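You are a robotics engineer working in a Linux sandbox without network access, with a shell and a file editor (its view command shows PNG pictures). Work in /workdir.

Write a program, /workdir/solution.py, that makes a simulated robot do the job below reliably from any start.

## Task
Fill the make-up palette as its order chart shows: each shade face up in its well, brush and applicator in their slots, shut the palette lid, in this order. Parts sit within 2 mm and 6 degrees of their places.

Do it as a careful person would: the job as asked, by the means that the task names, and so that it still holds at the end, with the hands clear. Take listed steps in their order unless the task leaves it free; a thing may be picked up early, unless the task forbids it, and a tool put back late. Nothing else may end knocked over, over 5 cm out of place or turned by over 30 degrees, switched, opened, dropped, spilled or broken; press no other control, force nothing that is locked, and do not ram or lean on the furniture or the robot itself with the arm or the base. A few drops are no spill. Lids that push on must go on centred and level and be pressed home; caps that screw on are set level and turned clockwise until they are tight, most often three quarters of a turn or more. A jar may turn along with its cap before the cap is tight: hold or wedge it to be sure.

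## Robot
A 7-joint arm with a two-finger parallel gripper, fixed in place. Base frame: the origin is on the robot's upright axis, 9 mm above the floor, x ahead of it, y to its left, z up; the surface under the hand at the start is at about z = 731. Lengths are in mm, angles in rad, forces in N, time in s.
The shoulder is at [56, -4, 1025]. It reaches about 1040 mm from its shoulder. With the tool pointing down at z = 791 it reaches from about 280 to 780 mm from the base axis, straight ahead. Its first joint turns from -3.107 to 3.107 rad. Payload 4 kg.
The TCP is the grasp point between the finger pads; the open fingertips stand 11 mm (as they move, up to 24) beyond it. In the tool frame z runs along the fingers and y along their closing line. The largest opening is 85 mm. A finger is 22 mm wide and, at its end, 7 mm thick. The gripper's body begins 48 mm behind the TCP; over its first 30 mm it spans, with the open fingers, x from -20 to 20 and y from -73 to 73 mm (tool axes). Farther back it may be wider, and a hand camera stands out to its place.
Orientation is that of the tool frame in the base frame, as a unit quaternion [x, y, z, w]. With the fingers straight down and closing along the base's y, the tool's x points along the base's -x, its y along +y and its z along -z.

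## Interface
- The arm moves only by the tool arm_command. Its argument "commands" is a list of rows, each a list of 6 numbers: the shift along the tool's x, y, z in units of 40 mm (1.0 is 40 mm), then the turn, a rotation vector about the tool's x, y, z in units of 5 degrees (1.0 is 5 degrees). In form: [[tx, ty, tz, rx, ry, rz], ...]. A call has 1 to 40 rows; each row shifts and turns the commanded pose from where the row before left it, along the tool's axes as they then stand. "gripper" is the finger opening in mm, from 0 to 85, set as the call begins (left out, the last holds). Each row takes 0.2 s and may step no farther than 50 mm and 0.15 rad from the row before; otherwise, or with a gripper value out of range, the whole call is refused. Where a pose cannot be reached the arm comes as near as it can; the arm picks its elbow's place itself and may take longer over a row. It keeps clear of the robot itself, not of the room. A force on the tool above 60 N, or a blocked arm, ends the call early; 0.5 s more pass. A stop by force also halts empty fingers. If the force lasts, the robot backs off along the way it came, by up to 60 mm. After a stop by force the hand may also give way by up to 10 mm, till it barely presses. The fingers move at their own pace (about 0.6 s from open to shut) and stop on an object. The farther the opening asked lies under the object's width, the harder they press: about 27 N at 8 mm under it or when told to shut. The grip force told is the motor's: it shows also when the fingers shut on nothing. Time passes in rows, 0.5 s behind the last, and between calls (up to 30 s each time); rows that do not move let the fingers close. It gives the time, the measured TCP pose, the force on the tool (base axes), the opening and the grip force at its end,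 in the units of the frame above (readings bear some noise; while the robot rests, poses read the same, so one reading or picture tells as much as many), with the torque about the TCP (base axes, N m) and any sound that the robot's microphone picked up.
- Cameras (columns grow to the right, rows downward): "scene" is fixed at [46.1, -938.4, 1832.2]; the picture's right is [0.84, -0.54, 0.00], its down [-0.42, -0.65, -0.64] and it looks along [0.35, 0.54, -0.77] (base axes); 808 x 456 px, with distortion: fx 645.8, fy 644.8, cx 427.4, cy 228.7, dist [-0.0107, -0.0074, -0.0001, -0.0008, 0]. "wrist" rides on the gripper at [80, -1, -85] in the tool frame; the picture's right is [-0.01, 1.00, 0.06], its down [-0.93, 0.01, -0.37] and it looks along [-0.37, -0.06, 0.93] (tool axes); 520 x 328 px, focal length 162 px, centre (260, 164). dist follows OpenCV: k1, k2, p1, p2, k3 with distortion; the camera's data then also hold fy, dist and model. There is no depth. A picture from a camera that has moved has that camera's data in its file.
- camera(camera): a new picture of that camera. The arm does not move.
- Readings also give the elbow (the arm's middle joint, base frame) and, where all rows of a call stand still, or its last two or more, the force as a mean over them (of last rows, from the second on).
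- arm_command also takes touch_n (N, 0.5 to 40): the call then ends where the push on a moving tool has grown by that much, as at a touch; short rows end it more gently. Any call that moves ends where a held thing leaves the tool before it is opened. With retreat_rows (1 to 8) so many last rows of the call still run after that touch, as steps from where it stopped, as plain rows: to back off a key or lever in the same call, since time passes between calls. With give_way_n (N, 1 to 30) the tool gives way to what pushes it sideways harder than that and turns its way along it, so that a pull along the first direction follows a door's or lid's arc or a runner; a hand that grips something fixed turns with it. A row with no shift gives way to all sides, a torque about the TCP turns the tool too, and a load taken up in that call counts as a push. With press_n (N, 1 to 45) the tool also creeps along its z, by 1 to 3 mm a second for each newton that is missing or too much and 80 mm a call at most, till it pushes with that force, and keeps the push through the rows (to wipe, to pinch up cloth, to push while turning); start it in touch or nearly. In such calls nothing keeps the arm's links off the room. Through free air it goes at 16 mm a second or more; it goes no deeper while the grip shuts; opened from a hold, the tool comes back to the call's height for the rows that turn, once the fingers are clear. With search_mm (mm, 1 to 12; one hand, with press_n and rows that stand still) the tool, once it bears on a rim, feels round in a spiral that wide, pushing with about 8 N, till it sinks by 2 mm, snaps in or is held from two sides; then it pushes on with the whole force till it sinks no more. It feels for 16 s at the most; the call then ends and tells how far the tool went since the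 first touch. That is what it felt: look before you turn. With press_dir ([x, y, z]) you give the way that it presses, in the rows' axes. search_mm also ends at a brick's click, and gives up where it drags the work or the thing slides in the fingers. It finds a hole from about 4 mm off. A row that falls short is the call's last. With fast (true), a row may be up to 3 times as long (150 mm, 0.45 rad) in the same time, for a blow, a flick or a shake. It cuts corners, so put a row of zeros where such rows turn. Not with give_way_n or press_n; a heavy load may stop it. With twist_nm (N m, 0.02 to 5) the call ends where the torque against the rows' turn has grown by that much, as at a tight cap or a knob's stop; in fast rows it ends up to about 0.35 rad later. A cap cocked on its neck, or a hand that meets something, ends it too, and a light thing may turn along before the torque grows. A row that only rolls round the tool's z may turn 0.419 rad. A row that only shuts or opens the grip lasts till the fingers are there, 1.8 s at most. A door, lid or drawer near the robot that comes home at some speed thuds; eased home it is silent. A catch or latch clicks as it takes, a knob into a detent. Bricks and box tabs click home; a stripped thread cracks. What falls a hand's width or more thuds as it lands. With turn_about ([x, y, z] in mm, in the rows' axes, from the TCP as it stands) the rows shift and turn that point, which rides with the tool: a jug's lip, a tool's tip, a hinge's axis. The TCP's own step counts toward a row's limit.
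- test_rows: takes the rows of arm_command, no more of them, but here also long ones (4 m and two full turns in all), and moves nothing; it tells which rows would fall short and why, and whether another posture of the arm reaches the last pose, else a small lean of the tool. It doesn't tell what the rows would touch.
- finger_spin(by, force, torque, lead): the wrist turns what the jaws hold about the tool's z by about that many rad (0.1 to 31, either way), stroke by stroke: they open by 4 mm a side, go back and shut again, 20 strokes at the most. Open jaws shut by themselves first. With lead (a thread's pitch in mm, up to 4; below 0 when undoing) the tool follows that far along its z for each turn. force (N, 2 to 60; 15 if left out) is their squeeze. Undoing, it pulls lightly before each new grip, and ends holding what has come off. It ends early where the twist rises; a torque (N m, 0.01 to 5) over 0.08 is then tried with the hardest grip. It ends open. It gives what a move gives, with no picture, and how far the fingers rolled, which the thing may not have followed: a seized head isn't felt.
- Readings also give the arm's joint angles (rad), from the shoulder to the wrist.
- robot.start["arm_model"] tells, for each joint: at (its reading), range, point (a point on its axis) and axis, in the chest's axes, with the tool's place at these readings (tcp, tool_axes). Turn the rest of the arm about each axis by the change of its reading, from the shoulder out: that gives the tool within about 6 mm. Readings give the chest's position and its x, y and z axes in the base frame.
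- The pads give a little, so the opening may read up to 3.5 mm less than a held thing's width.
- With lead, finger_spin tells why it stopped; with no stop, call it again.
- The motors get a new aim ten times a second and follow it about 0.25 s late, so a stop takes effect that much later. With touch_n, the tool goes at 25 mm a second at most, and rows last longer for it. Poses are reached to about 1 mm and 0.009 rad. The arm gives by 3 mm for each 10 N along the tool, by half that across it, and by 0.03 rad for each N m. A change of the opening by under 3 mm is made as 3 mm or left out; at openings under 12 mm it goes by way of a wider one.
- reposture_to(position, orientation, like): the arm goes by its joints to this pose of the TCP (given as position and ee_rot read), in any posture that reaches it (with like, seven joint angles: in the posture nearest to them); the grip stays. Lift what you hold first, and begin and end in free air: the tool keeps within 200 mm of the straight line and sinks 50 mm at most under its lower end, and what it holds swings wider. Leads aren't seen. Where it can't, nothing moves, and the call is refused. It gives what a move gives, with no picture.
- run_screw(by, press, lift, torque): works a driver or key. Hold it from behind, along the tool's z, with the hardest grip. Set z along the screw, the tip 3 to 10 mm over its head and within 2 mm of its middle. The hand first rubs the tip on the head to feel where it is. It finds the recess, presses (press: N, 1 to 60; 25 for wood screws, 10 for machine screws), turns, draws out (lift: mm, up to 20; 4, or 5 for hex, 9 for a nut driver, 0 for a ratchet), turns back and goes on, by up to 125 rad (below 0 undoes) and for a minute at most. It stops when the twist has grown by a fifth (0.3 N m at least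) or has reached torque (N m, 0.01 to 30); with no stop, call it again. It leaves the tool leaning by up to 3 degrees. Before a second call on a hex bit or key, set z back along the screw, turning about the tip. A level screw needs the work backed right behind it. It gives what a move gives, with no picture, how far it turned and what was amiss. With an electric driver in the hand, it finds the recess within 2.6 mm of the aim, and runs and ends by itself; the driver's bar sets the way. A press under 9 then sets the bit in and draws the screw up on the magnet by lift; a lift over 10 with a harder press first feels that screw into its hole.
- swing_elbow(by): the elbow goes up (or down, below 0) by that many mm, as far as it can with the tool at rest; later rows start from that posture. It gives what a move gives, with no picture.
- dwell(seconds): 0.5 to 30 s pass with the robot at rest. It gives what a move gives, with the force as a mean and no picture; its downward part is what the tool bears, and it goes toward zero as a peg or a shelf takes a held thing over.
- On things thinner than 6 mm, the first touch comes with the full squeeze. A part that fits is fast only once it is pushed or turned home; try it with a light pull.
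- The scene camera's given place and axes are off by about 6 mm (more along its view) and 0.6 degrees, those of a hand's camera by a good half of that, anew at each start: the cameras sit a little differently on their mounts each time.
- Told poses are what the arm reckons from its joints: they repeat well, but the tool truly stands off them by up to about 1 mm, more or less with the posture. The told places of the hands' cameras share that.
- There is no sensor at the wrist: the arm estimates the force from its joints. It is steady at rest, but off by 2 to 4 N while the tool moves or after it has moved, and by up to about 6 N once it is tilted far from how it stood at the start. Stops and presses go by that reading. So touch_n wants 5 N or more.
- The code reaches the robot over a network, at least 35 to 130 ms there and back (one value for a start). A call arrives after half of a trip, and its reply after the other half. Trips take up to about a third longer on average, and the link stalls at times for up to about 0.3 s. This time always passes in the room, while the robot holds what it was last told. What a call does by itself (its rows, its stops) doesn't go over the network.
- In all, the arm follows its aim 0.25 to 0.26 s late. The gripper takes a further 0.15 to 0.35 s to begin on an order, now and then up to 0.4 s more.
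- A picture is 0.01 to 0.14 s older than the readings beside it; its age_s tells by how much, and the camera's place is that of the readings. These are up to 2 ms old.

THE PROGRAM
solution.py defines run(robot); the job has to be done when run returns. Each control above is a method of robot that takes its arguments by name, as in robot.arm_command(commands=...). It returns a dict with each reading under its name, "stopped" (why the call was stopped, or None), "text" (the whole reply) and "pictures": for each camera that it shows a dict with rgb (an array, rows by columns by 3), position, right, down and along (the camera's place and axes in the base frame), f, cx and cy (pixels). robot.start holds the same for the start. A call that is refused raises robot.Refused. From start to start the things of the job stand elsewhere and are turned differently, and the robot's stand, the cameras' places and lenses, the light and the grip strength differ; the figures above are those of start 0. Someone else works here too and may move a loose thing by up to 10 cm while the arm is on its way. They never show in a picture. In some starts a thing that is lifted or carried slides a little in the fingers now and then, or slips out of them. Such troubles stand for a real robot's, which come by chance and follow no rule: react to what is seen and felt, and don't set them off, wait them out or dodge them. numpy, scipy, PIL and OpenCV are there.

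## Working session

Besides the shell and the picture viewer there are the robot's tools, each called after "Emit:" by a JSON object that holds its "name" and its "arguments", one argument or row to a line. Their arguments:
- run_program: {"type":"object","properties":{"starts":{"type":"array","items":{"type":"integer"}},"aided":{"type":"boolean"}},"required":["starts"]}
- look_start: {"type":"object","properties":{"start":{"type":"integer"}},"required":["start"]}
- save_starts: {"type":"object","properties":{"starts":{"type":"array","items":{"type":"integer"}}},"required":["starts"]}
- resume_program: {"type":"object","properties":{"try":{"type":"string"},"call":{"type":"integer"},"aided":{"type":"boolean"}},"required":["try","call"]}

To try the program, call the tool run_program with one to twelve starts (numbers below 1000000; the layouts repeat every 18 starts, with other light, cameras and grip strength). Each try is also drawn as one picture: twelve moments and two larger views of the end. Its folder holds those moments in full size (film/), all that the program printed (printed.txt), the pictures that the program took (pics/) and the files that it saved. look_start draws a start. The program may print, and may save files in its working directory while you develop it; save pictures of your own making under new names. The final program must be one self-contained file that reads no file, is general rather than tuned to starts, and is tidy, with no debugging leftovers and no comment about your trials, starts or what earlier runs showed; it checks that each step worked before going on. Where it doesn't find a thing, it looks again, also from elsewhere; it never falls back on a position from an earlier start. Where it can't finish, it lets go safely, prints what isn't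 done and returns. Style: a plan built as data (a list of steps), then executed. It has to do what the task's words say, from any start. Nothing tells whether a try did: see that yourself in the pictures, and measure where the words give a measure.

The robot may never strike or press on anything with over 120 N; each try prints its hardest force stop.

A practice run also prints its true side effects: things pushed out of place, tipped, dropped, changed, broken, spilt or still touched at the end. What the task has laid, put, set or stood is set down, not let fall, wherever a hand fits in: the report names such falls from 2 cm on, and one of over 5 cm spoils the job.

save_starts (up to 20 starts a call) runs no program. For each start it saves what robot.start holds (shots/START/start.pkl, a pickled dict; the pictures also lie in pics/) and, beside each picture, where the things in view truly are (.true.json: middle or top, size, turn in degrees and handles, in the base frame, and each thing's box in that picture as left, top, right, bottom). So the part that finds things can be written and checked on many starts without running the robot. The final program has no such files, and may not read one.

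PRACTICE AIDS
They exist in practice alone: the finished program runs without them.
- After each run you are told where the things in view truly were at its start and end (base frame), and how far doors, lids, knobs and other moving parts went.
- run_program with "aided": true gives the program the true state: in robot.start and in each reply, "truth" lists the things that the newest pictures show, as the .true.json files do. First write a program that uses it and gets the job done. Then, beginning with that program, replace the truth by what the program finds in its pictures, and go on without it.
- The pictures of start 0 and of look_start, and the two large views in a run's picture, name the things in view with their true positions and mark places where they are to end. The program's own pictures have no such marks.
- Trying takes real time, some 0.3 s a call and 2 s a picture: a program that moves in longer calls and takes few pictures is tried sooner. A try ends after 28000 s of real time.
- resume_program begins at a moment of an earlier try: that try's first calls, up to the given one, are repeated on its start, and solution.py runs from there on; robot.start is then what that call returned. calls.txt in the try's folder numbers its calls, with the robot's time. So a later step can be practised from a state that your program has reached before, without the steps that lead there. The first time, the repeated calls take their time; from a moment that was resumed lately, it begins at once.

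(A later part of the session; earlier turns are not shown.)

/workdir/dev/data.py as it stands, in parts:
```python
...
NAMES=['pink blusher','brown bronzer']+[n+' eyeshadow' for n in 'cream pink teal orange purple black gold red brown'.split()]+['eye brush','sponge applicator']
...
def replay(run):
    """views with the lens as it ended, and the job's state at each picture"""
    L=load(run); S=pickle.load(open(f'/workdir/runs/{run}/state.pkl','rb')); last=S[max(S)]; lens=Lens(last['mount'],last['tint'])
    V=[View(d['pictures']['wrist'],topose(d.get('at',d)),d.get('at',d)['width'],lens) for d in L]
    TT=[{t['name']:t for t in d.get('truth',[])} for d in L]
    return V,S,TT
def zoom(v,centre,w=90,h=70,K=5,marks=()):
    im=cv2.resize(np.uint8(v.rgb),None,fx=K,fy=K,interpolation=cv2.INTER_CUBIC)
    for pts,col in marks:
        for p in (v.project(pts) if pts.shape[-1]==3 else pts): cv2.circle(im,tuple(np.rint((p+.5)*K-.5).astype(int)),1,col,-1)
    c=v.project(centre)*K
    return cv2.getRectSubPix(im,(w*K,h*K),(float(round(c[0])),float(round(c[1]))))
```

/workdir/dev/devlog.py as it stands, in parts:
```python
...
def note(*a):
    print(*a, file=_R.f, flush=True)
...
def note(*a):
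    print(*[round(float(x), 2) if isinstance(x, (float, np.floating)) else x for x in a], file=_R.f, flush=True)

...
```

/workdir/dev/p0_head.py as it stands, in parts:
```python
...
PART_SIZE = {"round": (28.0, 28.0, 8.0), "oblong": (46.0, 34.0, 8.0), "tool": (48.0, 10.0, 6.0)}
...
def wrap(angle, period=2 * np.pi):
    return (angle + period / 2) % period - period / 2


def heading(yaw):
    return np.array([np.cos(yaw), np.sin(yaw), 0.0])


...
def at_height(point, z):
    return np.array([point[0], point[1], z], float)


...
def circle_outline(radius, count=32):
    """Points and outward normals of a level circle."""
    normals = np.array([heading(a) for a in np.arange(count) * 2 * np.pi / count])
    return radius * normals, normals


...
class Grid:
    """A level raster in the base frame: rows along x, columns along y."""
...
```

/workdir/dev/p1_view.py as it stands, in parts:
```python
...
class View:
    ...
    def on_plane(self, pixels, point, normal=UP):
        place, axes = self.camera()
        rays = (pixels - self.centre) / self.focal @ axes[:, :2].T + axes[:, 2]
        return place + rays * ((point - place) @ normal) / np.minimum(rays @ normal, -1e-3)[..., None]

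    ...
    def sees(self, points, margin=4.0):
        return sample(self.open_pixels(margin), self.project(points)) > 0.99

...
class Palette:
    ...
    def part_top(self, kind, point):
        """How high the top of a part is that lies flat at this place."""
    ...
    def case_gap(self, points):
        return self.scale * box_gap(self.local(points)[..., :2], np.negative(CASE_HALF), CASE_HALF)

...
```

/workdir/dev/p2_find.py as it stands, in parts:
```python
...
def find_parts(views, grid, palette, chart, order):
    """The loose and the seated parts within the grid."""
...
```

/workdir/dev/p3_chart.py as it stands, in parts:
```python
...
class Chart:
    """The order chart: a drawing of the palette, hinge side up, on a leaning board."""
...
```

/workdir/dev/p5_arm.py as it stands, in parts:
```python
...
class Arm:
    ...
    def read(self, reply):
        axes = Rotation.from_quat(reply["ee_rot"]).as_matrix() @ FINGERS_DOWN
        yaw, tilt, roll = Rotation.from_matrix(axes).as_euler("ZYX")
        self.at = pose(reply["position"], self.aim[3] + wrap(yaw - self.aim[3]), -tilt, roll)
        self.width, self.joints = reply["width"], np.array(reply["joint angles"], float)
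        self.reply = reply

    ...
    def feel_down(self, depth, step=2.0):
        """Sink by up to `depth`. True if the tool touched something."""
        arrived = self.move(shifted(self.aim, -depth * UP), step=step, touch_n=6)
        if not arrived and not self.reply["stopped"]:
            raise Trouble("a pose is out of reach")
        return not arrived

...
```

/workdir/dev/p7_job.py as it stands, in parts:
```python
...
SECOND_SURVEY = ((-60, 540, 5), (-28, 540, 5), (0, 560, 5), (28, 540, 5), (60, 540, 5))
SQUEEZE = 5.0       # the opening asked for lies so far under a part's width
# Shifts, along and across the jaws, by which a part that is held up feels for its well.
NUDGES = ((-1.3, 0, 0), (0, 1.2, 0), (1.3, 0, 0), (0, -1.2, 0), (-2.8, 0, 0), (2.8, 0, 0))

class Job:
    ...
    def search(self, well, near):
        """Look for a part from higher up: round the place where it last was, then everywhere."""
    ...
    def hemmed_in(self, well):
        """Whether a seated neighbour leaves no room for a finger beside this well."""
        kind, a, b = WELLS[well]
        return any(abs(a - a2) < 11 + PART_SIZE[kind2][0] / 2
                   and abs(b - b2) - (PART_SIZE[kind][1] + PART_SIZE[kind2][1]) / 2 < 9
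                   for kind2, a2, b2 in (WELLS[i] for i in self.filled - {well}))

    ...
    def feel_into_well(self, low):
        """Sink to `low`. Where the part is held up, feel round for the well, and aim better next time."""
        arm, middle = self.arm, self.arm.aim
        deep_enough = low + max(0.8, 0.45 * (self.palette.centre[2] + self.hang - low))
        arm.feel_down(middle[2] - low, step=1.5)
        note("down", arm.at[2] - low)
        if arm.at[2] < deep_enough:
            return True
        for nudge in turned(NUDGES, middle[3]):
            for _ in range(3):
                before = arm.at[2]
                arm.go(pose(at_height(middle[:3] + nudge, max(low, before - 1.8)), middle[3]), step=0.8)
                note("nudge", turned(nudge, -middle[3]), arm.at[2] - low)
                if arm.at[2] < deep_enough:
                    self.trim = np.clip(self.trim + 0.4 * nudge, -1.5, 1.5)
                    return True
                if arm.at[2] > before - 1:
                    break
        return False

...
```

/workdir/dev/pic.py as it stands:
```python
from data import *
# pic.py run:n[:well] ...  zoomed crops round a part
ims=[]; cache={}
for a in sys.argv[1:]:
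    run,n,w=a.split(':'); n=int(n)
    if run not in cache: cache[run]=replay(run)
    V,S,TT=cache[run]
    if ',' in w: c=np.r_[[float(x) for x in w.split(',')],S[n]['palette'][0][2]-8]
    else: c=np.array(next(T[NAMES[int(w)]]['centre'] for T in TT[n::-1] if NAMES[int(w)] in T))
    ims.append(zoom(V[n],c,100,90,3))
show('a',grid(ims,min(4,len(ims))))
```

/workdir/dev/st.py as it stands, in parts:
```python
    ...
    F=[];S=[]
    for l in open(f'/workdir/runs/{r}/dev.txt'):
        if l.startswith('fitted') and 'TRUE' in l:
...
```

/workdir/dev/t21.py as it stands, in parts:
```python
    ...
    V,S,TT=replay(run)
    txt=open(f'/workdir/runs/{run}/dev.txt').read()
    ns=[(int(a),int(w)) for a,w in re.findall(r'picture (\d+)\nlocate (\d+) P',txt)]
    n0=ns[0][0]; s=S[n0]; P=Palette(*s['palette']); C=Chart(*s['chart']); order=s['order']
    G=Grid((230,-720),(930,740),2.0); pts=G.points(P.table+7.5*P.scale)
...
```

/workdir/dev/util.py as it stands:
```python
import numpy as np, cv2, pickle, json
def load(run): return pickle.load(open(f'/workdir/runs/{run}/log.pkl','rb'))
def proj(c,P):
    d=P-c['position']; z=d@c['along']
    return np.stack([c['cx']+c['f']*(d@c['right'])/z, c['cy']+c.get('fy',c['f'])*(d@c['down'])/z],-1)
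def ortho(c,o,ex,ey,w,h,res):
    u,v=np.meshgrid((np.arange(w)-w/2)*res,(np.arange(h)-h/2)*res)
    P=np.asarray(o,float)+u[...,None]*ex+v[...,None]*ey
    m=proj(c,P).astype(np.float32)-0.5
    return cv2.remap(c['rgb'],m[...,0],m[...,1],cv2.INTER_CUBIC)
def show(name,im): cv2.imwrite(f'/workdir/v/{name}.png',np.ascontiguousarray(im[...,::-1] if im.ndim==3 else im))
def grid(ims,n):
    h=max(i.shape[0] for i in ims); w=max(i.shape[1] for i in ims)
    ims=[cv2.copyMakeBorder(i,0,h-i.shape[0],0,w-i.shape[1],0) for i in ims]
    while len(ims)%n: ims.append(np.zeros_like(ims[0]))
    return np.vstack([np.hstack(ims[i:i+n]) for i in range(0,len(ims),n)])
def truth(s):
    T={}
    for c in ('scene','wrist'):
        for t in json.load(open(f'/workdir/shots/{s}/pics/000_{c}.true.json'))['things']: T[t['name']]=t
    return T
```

```bash
cd /workdir && for r in 40 48; do echo == $r; grep -v "^   #\|^route" runs/020_start$r/dev.txt | grep -B28 "TROUBLE the part does not go" | cut -c1-170 | awk '/^nudge/{n++; if(n>3) next} {print}'; done
```

```text
== 40
nudge [1.3 0.  0. ] -0.06
in -0.06 [ 0.   -0.01  0.  ] TRUE [[633.0, 199.0, 751.0], 126.0, 0]
refit Pal([645.3 240.7 749.9] y41.11 s1.011) 0.72 511 TRUE [[644.0, 241.0, 744.0], -49.0, 0]
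seat 7 [ 0.26 -0.55 -0.85] [ 0.02 -0.28 -1.13] -0.56 1.0 2.15 TRUE [[633.0, 199.0, 749.0], 125.0, 0]
STEP fill the hinge-side centre round well
locate 8 P(round [328.7 214.2 742.8] y0.0 w8 d5.2 p0.0 b0.0)
fitted P(round [329.3 214.2 742.8] y-4.1 w8 d5.2 p0.0 b0.0) 1.0 TRUE [[328.0, 214.0, 739.0], 146.0, 0]
grasp G([329.3 214.2 756.2] [41.  0.  0.] w28.3 o43 tw0 True)
floor 0.26
pick 28.4 28.31 0.26 TRUE [[328.0, 214.0, 739.0], 146.0, 0]
refit Pal([645.4 240.8 749.9] y41.08 s1.011) 0.63 205 TRUE [[644.0, 241.0, 744.0], -49.0, 0]
held 8 -0.0 0 0 0 1 [664.5  273.05 773.18] TRUE [[663.0, 273.0, 769.0], 146.0, 0]
down 1.0
nudge [-1.3  0.   0. ] 1.4
nudge [0.  1.2 0. ] 0.9
refit Pal([645.7 240.8 749.9] y40.96 s1.011) 0.65 199 TRUE [[645.0, 241.0, 744.0], -49.0, 0]
held 8 -0.1 0 0 0 1 [666.1  274.95 774.18] TRUE [[665.0, 275.0, 770.0], 146.0, 0]
down 1.0
TROUBLE the part does not go into its well
== 48
refit Pal([542.5 197.3 750.2] y1.09 s1.038) 0.79 663 TRUE [[542.0, 198.0, 744.0], -89.0, 0]
seat 5 [0.37 0.27 0.34] [-0.   -0.17 -0.01] 0.38 1.0 2.26 TRUE [[580.0, 175.0, 750.0], 64.0, 0]
STEP fill the middle right round well
locate 6 P(round [385.  -41.2 742.9] y0.0 w6 d4.3 p0.0 b0.0)
fitted P(round [385.6 -41.5 742.9] y-0.0 w6 d4.3 p0.0 b0.0) 1.0 TRUE [[386.0, -41.0, 739.0], -51.0, 0]
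grasp G([385.6 -41.5 756.1] [-0.  0.  0.] w29.1 o44 tw0 True)
floor 0.45
pick 28.9 29.06 0.45 TRUE [[386.0, -41.0, 739.0], -51.0, 0]
refit Pal([541.7 197.2 750.2] y0.93 s1.038) 0.9 236 TRUE [[542.0, 198.0, 744.0], -89.0, 0]
held 6 0.21 0 0 0 1 [543.51 173.51 773.38] TRUE [[544.0, 173.0, 769.0], -46.0, 0]
down 2.06
nudge [-1.3  0.   0. ] 2.06
nudge [-0.   1.2  0. ] 2.06
nudge [ 1.3 -0.   0. ] 2.06
refit Pal([543.  197.2 750.2] y0.95 s1.038) 0.76 206 TRUE [[544.0, 198.0, 744.0], -89.0, 0]
held 6 -1.76 0 0 0 1 [545.91 173.5  773.18] TRUE [[546.0, 173.0, 765.0], -45.0, 0]
down 5.56
TROUBLE the part does not go into its well
```

```bash
cd /workdir && sed -n '392,416p' runs/020_start43/dev.txt | sed "s/{'stops so far.*//" | cut -c1-180; for r in 40 48; do echo == $r; grep -B22 -A14 "TROUBLE the part does not go" runs/020_start$r/dev.txt | grep -v "^route\|picture" | cut -c1-170 ; done
```

```text
   #224 arm_ 1 {'gripper': 21.5} t 344.5 [579.2, 239.1, 762.3] w 26.5 F [-0.6, 1.1, 0.9] q7 0.5   
pick 26.5 26.48 0.64 TRUE [[579.0, 239.0, 739.0], -59.0, 0]
   #225 arm_ 4 {} t 345.9 [579.1, 239.3, 794.6] w 26.5 F [-0.1, -0.1, 0.8] q7 0.4   
route [[615.0, 36.0, 791.0]]
   #226 arm_ 10 {} t 348.5 [614.9, 36.1, 790.5] w 26.5 F [-1.3, 0.6, 0.3] q7 0.6   
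   #227 picture 48
refit Pal([583.1  58.6 749.6] y-1.43 s0.946) 0.88 336 TRUE [[583.0, 58.0, 744.0], -91.0, 0]
held 5 -0.0 0 0 0 1 [614.73  36.1  771.82] TRUE [[615.0, 36.0, 767.0], -75.0, 0]
   #228 arm_ 3 {} t 349.8 [615.8, 35.7, 783.6] w 26.5 F [-1.3, 0.1, 0.4] q7 0.6   
   #229 arm_ 9 {'touch_n': 6} t 352.2 [616.0, 36.0, 774.9] w 26.5 F [-2.7, 0.7, 3.6] q7 0.6   
down 1.56
   #230 arm_ 3 {} t 353.4 [615.1, 36.3, 773.9] w 26.5 F [1.1, 0.6, 0.2] q7 0.6   
nudge [-1.3  0.   0. ] 0.56
in 0.56 [-0.52  0.    0.  ] TRUE [[615.0, 36.0, 751.0], -75.0, 0]
   #231 arm_ 1 {'gripper': 29.8} t 354.5 [615.1, 36.4, 775.4] w 29.9 F [-0.4, -0.9, -0.2] q7 0.6 in row 1: the force on the tool passed its  
   #232 arm_ 4 {} t 355.9 [614.9, 36.9, 808.3] w 35.6 F [-1.1, -0.1, 0.9] q7 0.5   
   #233 arm_ 1 {'gripper': 85.0} t 357.3 [614.9, 36.9, 808.2] w 84.9 F [-1.1, -0.1, 0.9] q7 0.5   
route [[604.0, 7.0, 820.0]]
   #234 arm_ 2 {} t 358.3 [604.8, 6.7, 822.8] w 84.9 F [-0.5, 1.1, 1.5] q7 0.6   
   #235 picture 49
route [[606.0, 87.0, 820.0]]
   #236 arm_ 3 {} t 359.6 [606.3, 87.3, 821.5] w 84.9 F [-0.2, -0.3, 0.5] q7 0.5   
   #237 picture 50
refit Pal([582.9  58.4 749.6] y-1.39 s0.946) 0.86 735 TRUE [[583.0, 58.0, 744.0], -91.0, 0]
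seat 5 [-0.21  0.22  0.14] [-0.   -0.52 -0.32] 0.28 1.0 1.01 TRUE [[615.0, 36.0, 749.0], -74.0, 0]
== 40
   #312 arm_ 8 {} t 445.6 [665.5, 274.8, 778.5] w 28.4 F [-2.7, 0.1, 1.5] q7 0.6   
nudge [ 2.8 -0.   0. ] 1.5
   #313 arm_ 3 {} t 446.8 [665.7, 274.6, 794.6] w 28.4 F [-1.9, 0.1, -0.8] q7 0.6   
refit Pal([645.7 240.8 749.9] y40.96 s1.011) 0.65 199 TRUE [[645.0, 241.0, 744.0], -49.0, 0]
held 8 -0.1 0 0 0 1 [666.1  274.95 774.18] TRUE [[665.0, 275.0, 770.0], 146.0, 0]
   #315 arm_ 3 {} t 448.0 [664.1, 272.3, 786.9] w 28.4 F [-0.3, 1.9, 0.8] q7 0.7   
   #316 arm_ 8 {'touch_n': 6} t 450.1 [664.3, 272.4, 778.0] w 28.4 F [-1.2, 1.3, 0.8] q7 0.7   
down 1.0
   #317 arm_ 3 {} t 451.3 [663.8, 271.8, 778.4] w 28.4 F [-0.3, 2.4, 0.5] q7 0.7   
nudge [-1.3  0.   0. ] 1.4
   #318 arm_ 4 {} t 452.6 [663.5, 273.3, 778.3] w 28.4 F [0.4, 1.5, -0.1] q7 0.7   
nudge [-0.   1.2  0. ] 1.3
   #319 arm_ 4 {} t 454.0 [664.8, 273.6, 778.3] w 28.4 F [0.2, 2.2, -0.3] q7 0.7   
nudge [ 1.3 -0.   0. ] 1.3
   #320 arm_ 4 {} t 455.4 [665.0, 272.0, 778.1] w 28.4 F [1.7, 2.9, -0.1] q7 0.7   
nudge [ 0.  -1.2  0. ] 1.1
   #321 arm_ 5 {} t 456.9 [662.7, 271.0, 778.6] w 28.4 F [2.1, 2.9, -0.5] q7 0.7   
nudge [-2.8 -0.   0. ] 1.6
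   #322 arm_ 9 {} t 459.3 [665.9, 274.2, 778.5] w 28.4 F [0.1, 0.1, -0.7] q7 0.6   
nudge [2.8 0.  0. ] 1.5
   #323 arm_ 3 {} t 460.4 [666.2, 274.6, 795.1] w 28.4 F [-0.4, 1.3, -0.7] q7 0.6   
TROUBLE the part does not go into its well
   #324 arm_ 2 {} t 461.4 [666.2, 274.6, 797.8] w 28.4 F [-0.5, 0.7, -2.2] q7 0.6   
   #325 repo 0 {} t 462.2 [666.2, 274.5, 796.6] w 28.4 F [-0.5, 1.0, -2.5] q7 0.6   
   #326 arm_ 9 {} t 464.5 [520.1, 160.1, 791.0] w 28.4 F [3.3, 0.5, 0.4] q7 0.7   
   #327 arm_ 19 {'touch_n': 6} t 467.8 [520.3, 160.6, 763.4] w 28.4 F [-2.1, 0.4, 1.2] q7 0.7 in row 13: the force on the tool changed b  
aside TRUE [[520.0, 161.0, 739.0], 124.0, 0]
   #328 arm_ 1 {'gripper': 37.4} t 468.9 [520.3, 160.6, 763.3] w 37.1 F [-2.1, 0.5, 0.8] q7 0.7   
   #329 arm_ 5 {} t 470.4 [520.3, 159.8, 778.7] w 37.1 F [-1.4, 0.5, -2.6] q7 0.7   
   #330 arm_ 4 {} t 471.8 [520.4, 159.8, 810.8] w 37.1 F [1.4, 1.5, -3.2] q7 0.7   
   #331 arm_ 3 {} t 472.9 [553.2, 172.1, 865.1] w 37.1 F [1.1, 0.3, -1.6] q7 0.6   
   #332 arm_ 1 {'gripper': 85.0} t 474.3 [553.1, 172.2, 865.0] w 85.3 F [1.2, 0.3, -1.5] q7 0.6   
locate 8 P(round [519.2 161.1 742.8] y0.0 w8 d6.0 p0.0 b0.0)
== 48
refit Pal([543.  197.2 750.2] y0.95 s1.038) 0.76 206 TRUE [[544.0, 198.0, 744.0], -89.0, 0]
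held 6 -1.76 0 0 0 1 [545.91 173.5  773.18] TRUE [[546.0, 173.0, 765.0], -45.0, 0]
   #242 arm_ 3 {} t 364.4 [545.6, 173.5, 784.7] w 28.3 F [0.7, -0.6, -1.5] q7 -1.0   
   #243 arm_ 9 {'touch_n': 6} t 366.4 [545.5, 173.9, 779.4] w 28.3 F [1.3, -1.4, -1.2] q7 -1.0 in row 7: the force on the tool changed by  
down 5.56
   #244 arm_ 4 {} t 367.8 [544.7, 173.8, 777.6] w 28.3 F [1.2, 0.0, -1.4] q7 -1.0   
nudge [-1.3  0.   0. ] 3.76
   #245 arm_ 4 {} t 369.2 [544.7, 174.0, 776.3] w 28.3 F [1.7, -0.5, -1.5] q7 -1.0   
nudge [-1.3  0.   0. ] 2.46
   #246 arm_ 3 {} t 370.4 [544.7, 174.1, 775.6] w 28.3 F [1.3, -0.5, 1.3] q7 -1.0   
nudge [-1.3  0.   0. ] 1.76
   #247 arm_ 4 {} t 371.8 [544.9, 174.4, 775.6] w 28.3 F [0.3, -1.8, 3.5] q7 -1.0   
nudge [0.  1.2 0. ] 1.76
   #248 arm_ 4 {} t 373.2 [545.0, 174.4, 775.6] w 28.3 F [-2.6, -0.5, 4.1] q7 -1.0   
nudge [ 1.3 -0.   0. ] 1.76
   #249 arm_ 4 {} t 374.6 [544.9, 174.2, 775.6] w 28.3 F [-0.5, 1.4, 3.3] q7 -1.0   
nudge [-0.  -1.2  0. ] 1.76
   #250 arm_ 5 {} t 376.2 [543.9, 173.9, 775.7] w 28.3 F [3.1, 0.5, 2.6] q7 -1.0   
nudge [-2.8 -0.   0. ] 1.86
   #251 arm_ 9 {} t 378.6 [545.0, 174.1, 775.8] w 28.3 F [-5.1, -0.5, 5.0] q7 -1.0   
nudge [2.8 0.  0. ] 1.96
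   #252 arm_ 3 {} t 379.8 [548.9, 173.5, 792.4] w 28.3 F [1.5, 0.7, -0.1] q7 -1.0   
TROUBLE the part does not go into its well
   #253 arm_ 2 {} t 380.8 [548.7, 173.6, 796.7] w 28.3 F [1.2, 0.2, -0.5] q7 -1.0   
   #254 repo 0 {} t 381.7 [548.6, 173.9, 796.4] w 28.3 F [1.1, 0.2, -0.2] q7 -1.0   
   #255 arm_ 8 {} t 383.9 [380.1, 179.8, 793.4] w 28.3 F [1.1, -1.2, 0.5] q7 -1.0   
   #256 arm_ 19 {'touch_n': 6} t 387.4 [379.7, 180.6, 764.8] w 28.3 F [1.7, 0.6, -0.6] q7 -1.1 in row 15: the force on the tool changed b  
aside TRUE [[380.0, 181.0, 739.0], -16.0, 0]
   #257 arm_ 1 {'gripper': 38.1} t 388.4 [379.7, 180.5, 764.7] w 38.0 F [2.0, 0.6, -0.9] q7 -1.1   
   #258 arm_ 5 {} t 390.0 [379.8, 180.1, 780.0] w 38.0 F [1.6, 0.6, -0.6] q7 -1.0   
   #259 arm_ 4 {} t 391.4 [379.6, 180.0, 812.6] w 38.0 F [1.3, -0.3, -0.9] q7 -0.9   
   #260 arm_ 3 {} t 392.6 [409.8, 197.9, 864.9] w 38.0 F [1.3, -1.4, -0.8] q7 -0.8   
   #261 arm_ 1 {'gripper': 85.0} t 394.2 [409.7, 197.7, 864.7] w 84.7 F [1.2, -1.4, -0.8] q7 -0.8   
locate 6 P(round [380.1 181.  742.9] y0.0 w6 d4.0 p0.0 b0.0)
```

```bash
cd /workdir && cat > dev/t22.py <<'E'
import re,glob,pickle,sys,numpy as np
np.set_printoptions(precision=2,suppress=True,linewidth=200)
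rows=[]
for d in sorted(sum([glob.glob(f'/workdir/runs/{r}_*') for r in sys.argv[1:]],[])):
    L=open(d+'/dev.txt').read().split('\n'); S=pickle.load(open(d+'/state.pkl','rb'))
    pos=lambda l:[float(x) for x in re.search(r' t [\d.]+ \[(.*?)\]',l).group(1).split(',')]
    F=lambda l:[float(x) for x in re.search(r' F \[(.*?)\]',l).group(1).split(',')]
    W=lambda l:float(re.search(r' w ([\d.]+)',l).group(1))
    odd=[]
    for i,l in enumerate(L):
        if l.startswith('held') and L[i+3].startswith('down'):
            w=int(l.split()[1]); n=int(L[i-2].split()[3]); s=S[n]
            rows.append((w,pos(L[i+1])[2]-(s['palette'][0][2]+s['hang']+8),float(L[i+3].split()[1]),F(L[i+2])[2]-F(L[i+1])[2],L[i+4].startswith('nudge')))
        if l.startswith('in '):
            g=float(re.search(r"'gripper': ([\d.]+)",L[i+1]).group(1)); j=i+2
            while 'gripper' in L[j]: j+=1
            if abs(W(L[j])-g)>0.6 or np.abs(F(L[i+1])).max()>6 or j>i+2: odd.append((w,round(W(L[j])-g,1),F(L[i+1])))
    print(d[-11:],round(s['palette'][2],3),odd)
R=np.array(rows); ok=R[:,3]<2.2
print(len(R),'sag',R[:,1].mean(),R[:,1].std(),'down',R[ok,2].mean(),R[ok,2].std(),'down-sag',(R[ok,2]-R[ok,1]).mean(),(R[ok,2]-R[ok,1]).std(),np.percentile(R[ok,2]-R[ok,1],[1,10,50,90,97]),np.percentile(R[ok,2],[1,10,50,90,97]))
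for w in range(13): m=R[:,0]==w; print(w,m.sum(),int(R[m,4].sum()),end=' | ')
E
python dev/t22.py 019 020
```

```text
Traceback (most recent call last):
  File "/workdir/dev/t22.py", line 12, in <module>
    w=int(l.split()[1]); n=int(L[i-2].split()[3]); s=S[n]
                               ~~~~~~~~~~~~~~^^^
IndexError: list index out of range
```

```bash
cd /workdir && sed -i 's/split()\[3\])/split()[2])/' dev/t22.py && python dev/t22.py 019 020
```

```text
019_start19 1.05 [(8, 0.5, [1.7, 1.7, -0.5]), (9, 0.5, [0.3, 2.5, -0.8]), (11, 0.6, [-1.0, 2.1, 1.0])]
019_start23 0.996 [(11, -0.6, [-0.8, -1.2, 1.1]), (12, -0.6, [0.3, 2.0, 1.9])]
019_start25 0.946 [(0, 0.6, [0.4, -0.7, 0.7])]
019_start27 1.062 [(0, 0.6, [1.6, 0.2, -1.8]), (11, 0.6, [1.0, 0.0, -1.2])]
019_start32 1.016 [(0, 0.6, [-0.5, 0.3, 2.5]), (1, 0.6, [-0.5, 1.9, 0.8]), (11, -0.3, [0.3, 1.0, -0.3])]
019_start33 1.008 [(11, 0.6, [0.4, -1.6, 0.4]), (12, 0.6, [-1.2, -0.1, 1.1])]
019_start34 1.047 [(1, 0.7, [-0.3, 1.0, 1.4])]
019_start35 0.932 [(11, -0.5, [0.7, -0.4, 0.6]), (12, -0.5, [0.2, 0.2, 0.5])]
020_start19 1.049 [(8, 0.5, [-1.7, 2.4, -0.5])]
020_start36 1.057 [(0, 0.3, [-0.6, -0.6, 1.4]), (1, 0.6, [-0.7, -0.1, -0.5]), (11, 0.6, [0.3, -0.1, 1.7]), (12, 0.6, [-0.3, 0.0, 0.7])]
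020_start40 1.011 [(6, 0.8, [0.2, 0.3, 0.0])]
020_start42 0.933 [(0, 0.6, [-1.9, -0.6, 0.2]), (1, 0.6, [-3.9, -2.6, -1.8])]
020_start43 0.946 [(5, 5.8, [-0.4, -0.9, -0.2])]
020_start44 1.069 []
020_start48 1.038 [(2, 0.5, [2.6, -1.6, -0.1]), (3, 0.5, [1.5, -0.2, 0.4]), (5, 0.5, [0.7, 0.1, -0.8]), (6, 0.5, [-0.5, 1.4, -1.3]), (9, 0.5, [1.8, -0.9, -1.8]), (10, 0.5, [1.0, 0.2, -0.9]), (11, -0.6, [0.8, -0.1, -0.4]), (12, -0.6, [2.9, -0.1, -0.5])]
020_start49 0.99 [(0, 0.6, [-0.7, 1.0, 2.0]), (1, 0.6, [1.3, 0.8, 1.0]), (11, -0.6, [1.7, 1.2, -0.5])]
209 sag -0.17564005356591592 0.4346089276466625 down 0.19895027624309392 0.6319010192111056 down-sag 0.3644940610078559 0.6855506011446255 [-0.64 -0.27  0.26  0.94  1.8 ] [-0.61 -0.27  0.06  0.71  1.57]
0 15 0 | 1 16 0 | 2 16 0 | 3 16 0 | 4 16 0 | 5 15 0 | 6 18 0 | 7 16 0 | 8 18 0 | 9 15 0 | 10 16 0 | 11 16 0 | 12 16 0 | 
```

```bash
cd /workdir && echo "print(); print(R[(R[:,2]>0.8)|(np.abs(R[:,1])>0.9)][:,:4].round(1).tolist())" >> dev/t22.py && python dev/t22.py 019 020 | tail -1;  grep -B22 "^down 1.0" runs/020_start40/dev.txt | grep -v "^route\|picture" | cut -c1-170 | sed -n '22,44p'
```

```text
[[3.0, 0.0, 1.4, -0.1], [5.0, -1.4, 0.0, 2.6], [12.0, 0.1, 0.9, 1.8], [1.0, -0.8, 1.0, 1.3], [2.0, 0.2, 1.0, 1.6], [3.0, 0.7, 1.2, 1.6], [11.0, -1.2, -0.3, 1.6], [6.0, -1.0, -0.3, 0.9], [12.0, 0.2, 0.9, -2.1], [2.0, -0.2, 1.7, 5.1], [3.0, -0.7, 1.9, 3.2], [4.0, -0.9, 2.2, 1.3], [1.0, -1.1, 0.2, -0.4], [9.0, -1.4, -1.2, 0.4], [4.0, -0.2, 1.8, 5.2], [5.0, -0.4, 1.5, 1.1], [6.0, 0.3, 1.8, 4.2], [0.0, -1.0, 0.2, 2.5], [1.0, -1.2, -0.0, 3.2], [2.0, -0.6, 1.6, -0.1], [4.0, -0.1, 2.1, 4.4], [5.0, 0.5, 1.5, 2.9], [7.0, -0.0, 2.4, 2.2], [8.0, 0.8, 1.0, 1.3], [8.0, 0.5, 1.0, 0.0], [11.0, -0.9, 1.6, 5.0], [12.0, 0.5, 1.0, 1.6], [7.0, 0.1, 1.9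, -0.1], [5.0, -0.2, 1.6, 3.2], [10.0, -1.0, -0.2, 0.1], [1.0, -1.0, -0.0, -0.2], [3.0, -0.1, 1.8, 2.6], [6.0, -0.2, 2.1, 3.3], [6.0, -0.3, 5.6, 0.3], [12.0, 0.6, 1.8, 2.1], [2.0, -1.0, -0.0, -1.4], [4.0, -0.5, 0.8, 0.4], [6.0, -0.2, 1.0, 0.5]]
   #308 arm_ 4 {} t 439.2 [662.7, 273.2, 777.9] w 28.4 F [1.7, 1.0, -0.5] q7 0.7   
nudge [0.  1.2 0. ] 0.9
   #309 arm_ 4 {} t 440.6 [664.2, 273.5, 778.0] w 28.4 F [-0.7, 1.2, -0.4] q7 0.7   
nudge [ 1.3 -0.   0. ] 1.0
   #310 arm_ 4 {} t 441.9 [664.4, 272.2, 778.2] w 28.4 F [-0.5, 1.9, -0.3] q7 0.7   
nudge [-0.  -1.2  0. ] 1.2
   #311 arm_ 5 {} t 443.5 [661.2, 270.8, 778.6] w 28.4 F [0.5, 3.2, 2.1] q7 0.7   
nudge [-2.8  0.   0. ] 1.6
   #312 arm_ 8 {} t 445.6 [665.5, 274.8, 778.5] w 28.4 F [-2.7, 0.1, 1.5] q7 0.6   
nudge [ 2.8 -0.   0. ] 1.5
   #313 arm_ 3 {} t 446.8 [665.7, 274.6, 794.6] w 28.4 F [-1.9, 0.1, -0.8] q7 0.6   
refit Pal([645.7 240.8 749.9] y40.96 s1.011) 0.65 199 TRUE [[645.0, 241.0, 744.0], -49.0, 0]
held 8 -0.1 0 0 0 1 [666.1  274.95 774.18] TRUE [[665.0, 275.0, 770.0], 146.0, 0]
   #315 arm_ 3 {} t 448.0 [664.1, 272.3, 786.9] w 28.4 F [-0.3, 1.9, 0.8] q7 0.7   
   #316 arm_ 8 {'touch_n': 6} t 450.1 [664.3, 272.4, 778.0] w 28.4 F [-1.2, 1.3, 0.8] q7 0.7   
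down 1.0
--
locate 12 P(tool [758.7 -15.9 740.8] y20.0 w12 d18.0 p0.0 b0.0)
fitted P(tool [758.4 -13.6 740.8] y16.4 w12 d18.0 p-0.0 b0.0) 0.69 TRUE [[764.0, -11.0, 738.0], -73.0, 0]
   #506 repo 0 {} t 712.6 [789.2, 10.6, 884.8] w 85.3 F [-2.3, 2.1, -0.1] q7 0.2   
   #507 arm_ 1 {'gripper': 25.1} t 714.1 [789.2, 10.6, 884.9] w 25.5 F [-2.3, 2.1, -0.2] q7 0.2   
   #508 arm_ 4 {} t 715.5 [755.5, -15.1, 789.9] w 25.5 F [0.5, 0.8, -0.6] q7 0.6   
grasp G([755.6 -14.4 758.1] [16.  0.  0.] w10.1 o25 tw0 True)
```

```bash
cd /workdir/dev && python - <<'E'
def sub(f,a,b,n=1):
    s=open(f).read(); assert s.count(a)==n,(f,a,s.count(a)); open(f,'w').write(s.replace(a,b))
f='p7_job.py'
sub(f,'''        return any(abs(a - a2) < 11 + PART_SIZE[kind2][0] / 2
                   and abs(b - b2) - (PART_SIZE[kind][1] + PART_SIZE[kind2][1]) / 2 < 9
''','''        along, across = np.divide(FINGER_ROOM, self.palette.scale)
        return any(abs(a - a2) < (along + PART_SIZE[kind2][0]) / 2
                   and abs(b - b2) < across + (PART_SIZE[kind][1] + PART_SIZE[kind2][1]) / 2
''')
sub(f,'''SQUEEZE = 5.0       # the opening asked for lies so far under a part's width
''','''SQUEEZE = 5.0               # the opening asked for lies so far under a part's width
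FINGER_ROOM = (22.0, 9.5)   # what a finger needs beside a well to let go
''')
sub(f,'''        arm.feel_down(middle[2] - low, step=1.5)
        note("down", arm.at[2] - low)
''','''        low -= max(arm.at[2] - middle[2], 0)
        arm.feel_down(middle[2] - low, step=1.5)
        note("down", arm.at[2] - low)
''')
E
cd ..; awk '/STEP fill the front tool/,/STEP have all parts/' runs/020_start40/dev.txt | grep -v "arm_\|repo\|^route" | cut -c1-150; grep -h "^P(tool" runs/020_start40/dev.txt; grep -h "^fitted P(tool.*w12" runs/0{19,20}_*/dev.txt | cut -c14-130
```

```text
STEP fill the front tool slot
   #438 picture 72
   #440 picture 73
   #442 picture 74
   #444 picture 75
   #446 picture 76
   #448 picture 77
   #450 picture 78
   #452 picture 79
   #454 picture 80
   #456 picture 81
   #458 picture 82
   #460 picture 83
TROUBLE the part is not to be seen
   #463 picture 84
   #465 picture 85
   #467 picture 86
   #469 picture 87
   #474 picture 88
locate 12 None
   #476 picture 89
   #478 picture 90
   #480 picture 91
   #482 picture 92
   #484 picture 93
   #489 picture 94
locate 12 P(tool [789.4  10.9 740.8] y240.0 w12 d19.6 p0.0 b0.0)
fitted P(tool [794.    5.7 740.8] y249.8 w12 d19.6 p-0.0 b0.1) 0.23 TRUE [[764.0, -11.0, 738.0], -73.0, 0]
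grasp G([789.9  11.7 759.4] [60.  8.  0.] w10.1 o25 tw-180 False)
floor 0.38
pick 0.0 6.07 1.68 TRUE [[764.0, -11.0, 738.0], -73.0, 0]
TROUBLE the fingers did not close on the part
   #505 picture 95
locate 12 P(tool [758.7 -15.9 740.8] y20.0 w12 d18.0 p0.0 b0.0)
fitted P(tool [758.4 -13.6 740.8] y16.4 w12 d18.0 p-0.0 b0.0) 0.69 TRUE [[764.0, -11.0, 738.0], -73.0, 0]
grasp G([755.6 -14.4 758.1] [16.  0.  0.] w10.1 o25 tw0 True)
floor 0.28
pick 10.4 10.11 0.28 TRUE [[764.0, -11.0, 738.0], -74.0, 0]
   #515 picture 96
refit Pal([644.  239.7 749.9] y41.03 s1.011) 0.71 34 TRUE [[644.0, 241.0, 744.0], -49.0, 0]
held 12 5.16 0 0 0 1 [574.29 283.6  771.18] TRUE [[578.0, 288.0, 768.0], -49.0, 0]
down 1.01
in 1.01 [-0.52 -0.    0.  ] TRUE [[572.0, 282.0, 751.0], -49.0, 0]
   #522 picture 97
   #524 picture 98
refit Pal([645.1 240.8 749.9] y41.04 s1.011) 0.75 261 TRUE [[644.0, 241.0, 744.0], -49.0, 0]
seat 12 [ 0.18  0.24 -0.14] [ 0.09 -0.12 -0.01] -0.09 0.91 4.3 TRUE [[572.0, 282.0, 748.0], -49.0, 0]
proud -0.22
STEP have all parts in their places
P(tool [709.2  -6.5 738.3] y60.0 w11 d10.5 p0.0 b0.0)
 [672.7 -29.2 750. ] y346.8 w12 d10.1 p-0.3 b-0.0) 1.0 TRUE [[673.0, -29.0, 747.0], -103.0, 0]
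 [ 702.5 -172.3  745.8] y6.8 w12 d5.8 p-0.3 b0.1) 0.98 TRUE [[702.0, -172.0, 743.0], -83.0, 0]
 [ 700.2 -239.2  741.1] y29.6 w12 d6.0 p-0.2 b0.1) 1.0 TRUE [[700.0, -240.0, 738.0], -60.0, 0]
 [ 540.9 -168.9  739.8] y1.1 w12 d6.9 p-0.3 b0.0) 0.98 TRUE [[540.0, -169.0, 736.0], -89.0, 0]
 [ 735.6 -213.7  751.6] y-10.0 w12 d8.1 p-0.5 b0.0) 1.0 TRUE [[735.0, -214.0, 748.0], -101.0, 0]
 [ 747.3 -208.2  739.1] y4.6 w12 d12.7 p-0.6 b0.1) 1.0 TRUE [[747.0, -208.0, 736.0], -86.0, 0]
 [680.6 -39.3 739.1] y29.7 w12 d14.6 p-0.3 b0.1) 1.0 TRUE [[680.0, -39.0, 736.0], -61.0, 0]
 [ 650.  -264.9  752.7] y17.3 w12 d9.7 p-0.6 b0.2) 0.95 TRUE [[650.0, -266.0, 750.0], -74.0, 0]
 [573.2 -94.6 752.7] y41.5 w12 d9.4 p-0.2 b0.1) 1.0 TRUE [[572.0, -95.0, 755.0], -46.0, 13]
 [ 569.  -100.9  752.7] y348.4 w12 d6.4 p-0.5 b-0.0) 1.0 TRUE [[569.0, -101.0, 750.0], -101.0, 0]
 [ 519.2 -104.1  752.7] y347.0 w12 d7.1 p-0.6 b0.0) 1.0 TRUE [[519.0, -104.0, 750.0], -103.0, 0]
 [ 607.4 -352.3  747.5] y21.6 w12 d8.8 p-0.1 b0.1) 1.0 TRUE [[607.0, -353.0, 745.0], -68.0, 0]
 [672.8 -29.3 749.9] y346.9 w12 d12.5 p-0.3 b-0.0) 0.98 TRUE [[673.0, -29.0, 747.0], -103.0, 0]
 [ 508.5 -516.3  738.1] y-4.7 w12 d11.3 p-0.1 b0.0) 0.91 TRUE [[505.0, -515.0, 737.0], -103.0, 90]
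 [ 441.9 -410.5  738.1] y346.7 w12 d10.3 p-0.1 b0.0) 0.8 TRUE [[443.0, -410.0, 737.0], -104.0, 90]
 [ 384.1 -301.3  738.1] y317.0 w12 d6.9 p-0.3 b-0.0) 1.0 TRUE [[384.0, -301.0, 734.0], -133.0, 0]
 [794.    5.7 740.8] y249.8 w12 d19.6 p-0.0 b0.1) 0.23 TRUE [[764.0, -11.0, 738.0], -73.0, 0]
 [758.4 -13.6 740.8] y16.4 w12 d18.0 p-0.0 b0.0) 0.69 TRUE [[764.0, -11.0, 738.0], -73.0, 0]
 [ 476.2 -129.7  752.8] y-4.6 w12 d6.5 p-0.1 b0.0) 1.0 TRUE [[476.0, -129.0, 750.0], -94.0, 0]
 [ 700.5 -239.1  741.1] y29.8 w12 d10.1 p-0.3 b0.1) 1.0 TRUE [[700.0, -240.0, 738.0], -60.0, 0]
 [ 588.9 -362.9  746. ] y15.8 w12 d9.1 p-0.6 b0.2) 0.92 TRUE [[588.0, -364.0, 743.0], -76.0, 0]
 [ 599.9 -199.6  746. ] y35.4 w12 d7.5 p-0.1 b0.1) 1.0 TRUE [[599.0, -200.0, 743.0], -55.0, 0]
 [ 740.8 -468.4  740.9] y80.6 w12 d18.7 p-0.1 b0.1) 0.31 TRUE [[574.0, -133.0, 747.0], -92.0, 23]
 [561.6 166.1 756.4] y275.2 w12 d20.6 p0.0 b0.0) 0.3 TRUE [[574.0, -133.0, 747.0], -92.0, 23]
 [ 575.2 -131.9  740.8] y354.0 w12 d9.6 p0.3 b0.1) 0.88 TRUE [[574.0, -133.0, 747.0], -92.0, 23]
 [584.1  -1.1 740.9] y0.7 w12 d8.1 p-0.1 b0.0) 0.91 TRUE [[583.0, -1.0, 738.0], -90.0, 0]
 [ 636.2 -196.8  739.5] y10.3 w12 d7.3 p-0.4 b0.1) 1.0 TRUE [[636.0, -196.0, 736.0], -81.0, 0]
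 [619.5 -19.9 739.5] y53.9 w12 d7.5 p-0.1 b0.1) 1.0 TRUE [[619.0, -19.0, 736.0], -37.0, 0]
```

```bash
cd /workdir/dev && python pic.py 020_start40:95:12 020_start40:94:12 020_start40:88:12 020_start40:75:12 020_start40:76:12 020_start40:81:12 020_start40:4:12 020_start40:5:12
```

```text
(no output)
```

View /workdir/v/a.png

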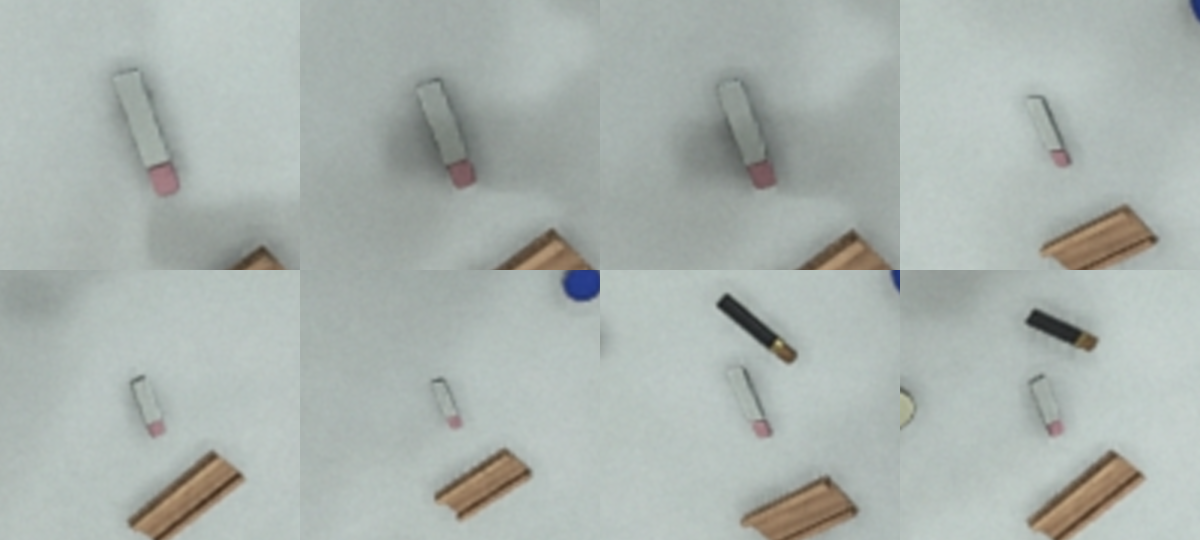

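```bash
cd /workdir/dev && nproc; free -g | head -2; ls ../runs/*/state.pkl | cut -d/ -f3 | tr '\n' ' '; cat > t23.py <<'E'
from data import *
from multiprocessing import Pool
import re
cv2.setNumThreads(1)
def judge(parts,T,P,inside=lambda c:True):
    out=[]
    for w in (11,12):
        t=T.get(NAMES[w]); c=np.array(t['centre']) if t else np.full(3,9e9)
        mine=[p for p in parts if p.well==w]
        good=[p for p in mine if np.linalg.norm((p.centre-c)[:2])<14 and abs(wrap(p.yaw-np.radians(t['yaw']+90)))<0.6]
        false=[(p.doubt,p.centre[:2].round().tolist()) for p in mine if p not in good and inside(p.centre) and 300<np.linalg.norm(p.centre[:2])<900]
        out.append((w,None if not (t and inside(c)) else (good[0].doubt,np.linalg.norm((good[0].centre-c)[:2])) if good else (99,0),false,t and P.case_gap(c)<0))
    return out
def work(run):
    V,S,TT=replay(run); txt=open(f'/workdir/runs/{run}/dev.txt').read()
    loc=[(int(a),int(w)) for a,w in re.findall(r'picture (\d+)\nlocate (\d+) ',txt)]
    n0=min(n for n in S if S[n].get('order') is not None and n>14); s=S[max(S)]; C=Chart(*s['chart']); order=s['order']; P=Palette(*S[n0]['palette'])
    T={k:t for x in TT[:n0] for k,t in x.items()}
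    res=[(run,'survey',0,*r) for r in judge(find_parts(V[1:n0],Grid((230,-720),(930,740),2.0),P,C,order),T,P)]
    for n in range(1,len(V)):
        v=V[n]; h=v.tool[2]-P.table; T={k:t for x in TT[:max(n+1,8)] for k,t in x.items()}
        if h>250: mid=v.on_plane(v.centre,P.centre); reach=300; kind='far'
        elif n in dict(loc) and (dict(loc)[n]>10 or n%3==0): mid=at_height(v.tool[:3]-35*heading(v.tool[3])+np.tan(v.tool[4])*h*heading(v.tool[3]),0); reach=130; kind='near'
        else: continue
        inside=lambda c:np.abs(c-mid)[:2].max()<reach and v.sees(c+circle_outline(28)[0]).all()
        res+=[(run,kind,n,*r) for r in judge(find_parts([v],Grid(mid-reach-30,mid+reach+30,1.5 if reach<200 else 2.0),P,C,order),T,P,inside)]
    return res
if __name__=='__main__':
    runs=[d.split('/')[3] for d in sorted(glob.glob('/workdir/runs/*/state.pkl'))]
    runs=[r for r in runs if r>='016' and 'TRUE' in open(f'/workdir/runs/{r}/dev.txt').read()]
    R=sum(Pool(4).map(work,runs,1),[]); pickle.dump(R,open('t23.pkl','wb'))
    for kind in ('survey','far','near'):
        for w in (11,12):
            X=[r for r in R if r[1]==kind and r[3]==w]; D=np.array([r[4] for r in X if r[4] and not r[6]]); ok=D[:,0]<99
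            Fp=np.array([f[0] for r in X for f in r[5]]+[99])
            print(kind,w,f'{ok.sum()}/{len(D)} doubt',np.percentile(D[ok,0],[50,90,100]),'err',np.percentile(D[ok,1],[50,90,100]),'false',len(Fp)-1,'of',len(X),np.sort(Fp)[:6])
    print('missed',[(r[0][2:].replace('_start',':'),r[1][0],r[2],r[3]) for r in R if r[4] and r[4][0]==99 and r[1]!='far' and not r[6]])
E
time OMP_NUM_THREADS=1 OPENBLAS_NUM_THREADS=1 python t23.py
```

```text
2
               total        used        free      shared  buff/cache   available
Mem:               3           0           3           0           0           3
013_start4 014_start4 015_start10 015_start11 015_start3 015_start6 017_start12 017_start13 017_start18 017_start2 017_start8 018_start108 018_start13 018_start30 018_start8 019_start19 019_start23 019_start25 019_start27 019_start32 019_start33 019_start34 019_start35 020_start19 020_start36 020_start40 020_start42 020_start43 020_start44 020_start48 020_start49 survey 11 24/25 doubt [ 8.33 11.63 13.9 ] err [3.12 4.86 7.29] false 1 of 25 [ 9.98 99.  ]
survey 12 21/25 doubt [ 8.67 13.76 16.61] err [1.25 2.86 4.61] false 2 of 25 [16.69 20.38 99.  ]
far 11 66/73 doubt [ 9.19 11.48 19.35] err [2.78 4.82 7.13] false 41 of 292 [ 8.75 11.29 11.71 13.77 14.73 14.89]
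far 12 61/79 doubt [10.97 14.98 20.29] err [ 1.98  4.78 12.03] false 13 of 292 [15.07 16.57 16.95 17.69 18.49 18.68]
near 11 65/67 doubt [ 6.87  8.32 10.77] err [1.62 2.98 4.7 ] false 25 of 252 [12.55 13.01 13.58 13.8  14.11 15.24]
near 12 79/84 doubt [ 9.21 12.77 15.8 ] err [1.71 2.61 3.63] false 9 of 252 [ 7.8  18.43 18.87 19.64 19.85 20.  ]
missed [('7:12', 's', 0, 12), ('8:30', 's', 0, 12), ('9:34', 'n', 76, 12), ('0:40', 's', 0, 12), ('0:40', 'n', 68, 12), ('0:40', 'n', 88, 12), ('0:40', 'n', 94, 12), ('0:40', 'n', 95, 12), ('0:44', 's', 0, 11), ('0:44', 'n', 36, 11), ('0:44', 'n', 62, 11), ('0:48', 's', 0, 12)]
real	4m4.130s
user	7m32.860s
sys	0m8.209s
```

```bash
cd /workdir/dev && cat > t24.py <<'E'
from data import *
R=pickle.load(open('t23.pkl','rb')); items=[]
mode=sys.argv[1]
if 'f' in mode:
  for w in (11,12):
    F=sorted((f[0],r[0],r[2],f[1]) for r in R if r[3]==w and r[1]!='survey' for f in r[5]); seen=[]
    for d,run,n,c in F:
        if not any(run==a and np.hypot(*np.subtract(c,b))<30 for a,b in seen): seen.append((run,c)); items.append((run,n,c,w,d))
        if len(seen)==6: break
if 'm' in mode:
  seen=[]
  for r in R:
    if r[4] and r[4][0]==99 and r[1]!='survey' and not r[6] and (r[0],r[3],r[1]) not in seen: seen.append((r[0],r[3],r[1])); items.append((r[0],r[2],None,r[3],99))
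ims=[]; last=None
for run,n,c,w,d in items[:24]:
    if run!=last: V,S,TT=replay(run); last=run
    P=Palette(*S[max(S)]['palette']); T={k:t for x in TT[:max(n+1,8)] for k,t in x.items()}
    c=np.array(T[NAMES[w]]['centre']) if c is None else at_height(c,P.part_top('tool',at_height(c,0)))
    im=zoom(V[n],c,66,60,3,[(c[None],(0,255,0))]); cv2.putText(im,f"{run[2]}:{run[9:]}:{n} w{w} {d:.0f}",(2,12),0,0.45,(255,0,0),1); ims.append(im)
show('a',grid(ims,6))
E
python t24.py fm
```

```text
(no output)
```

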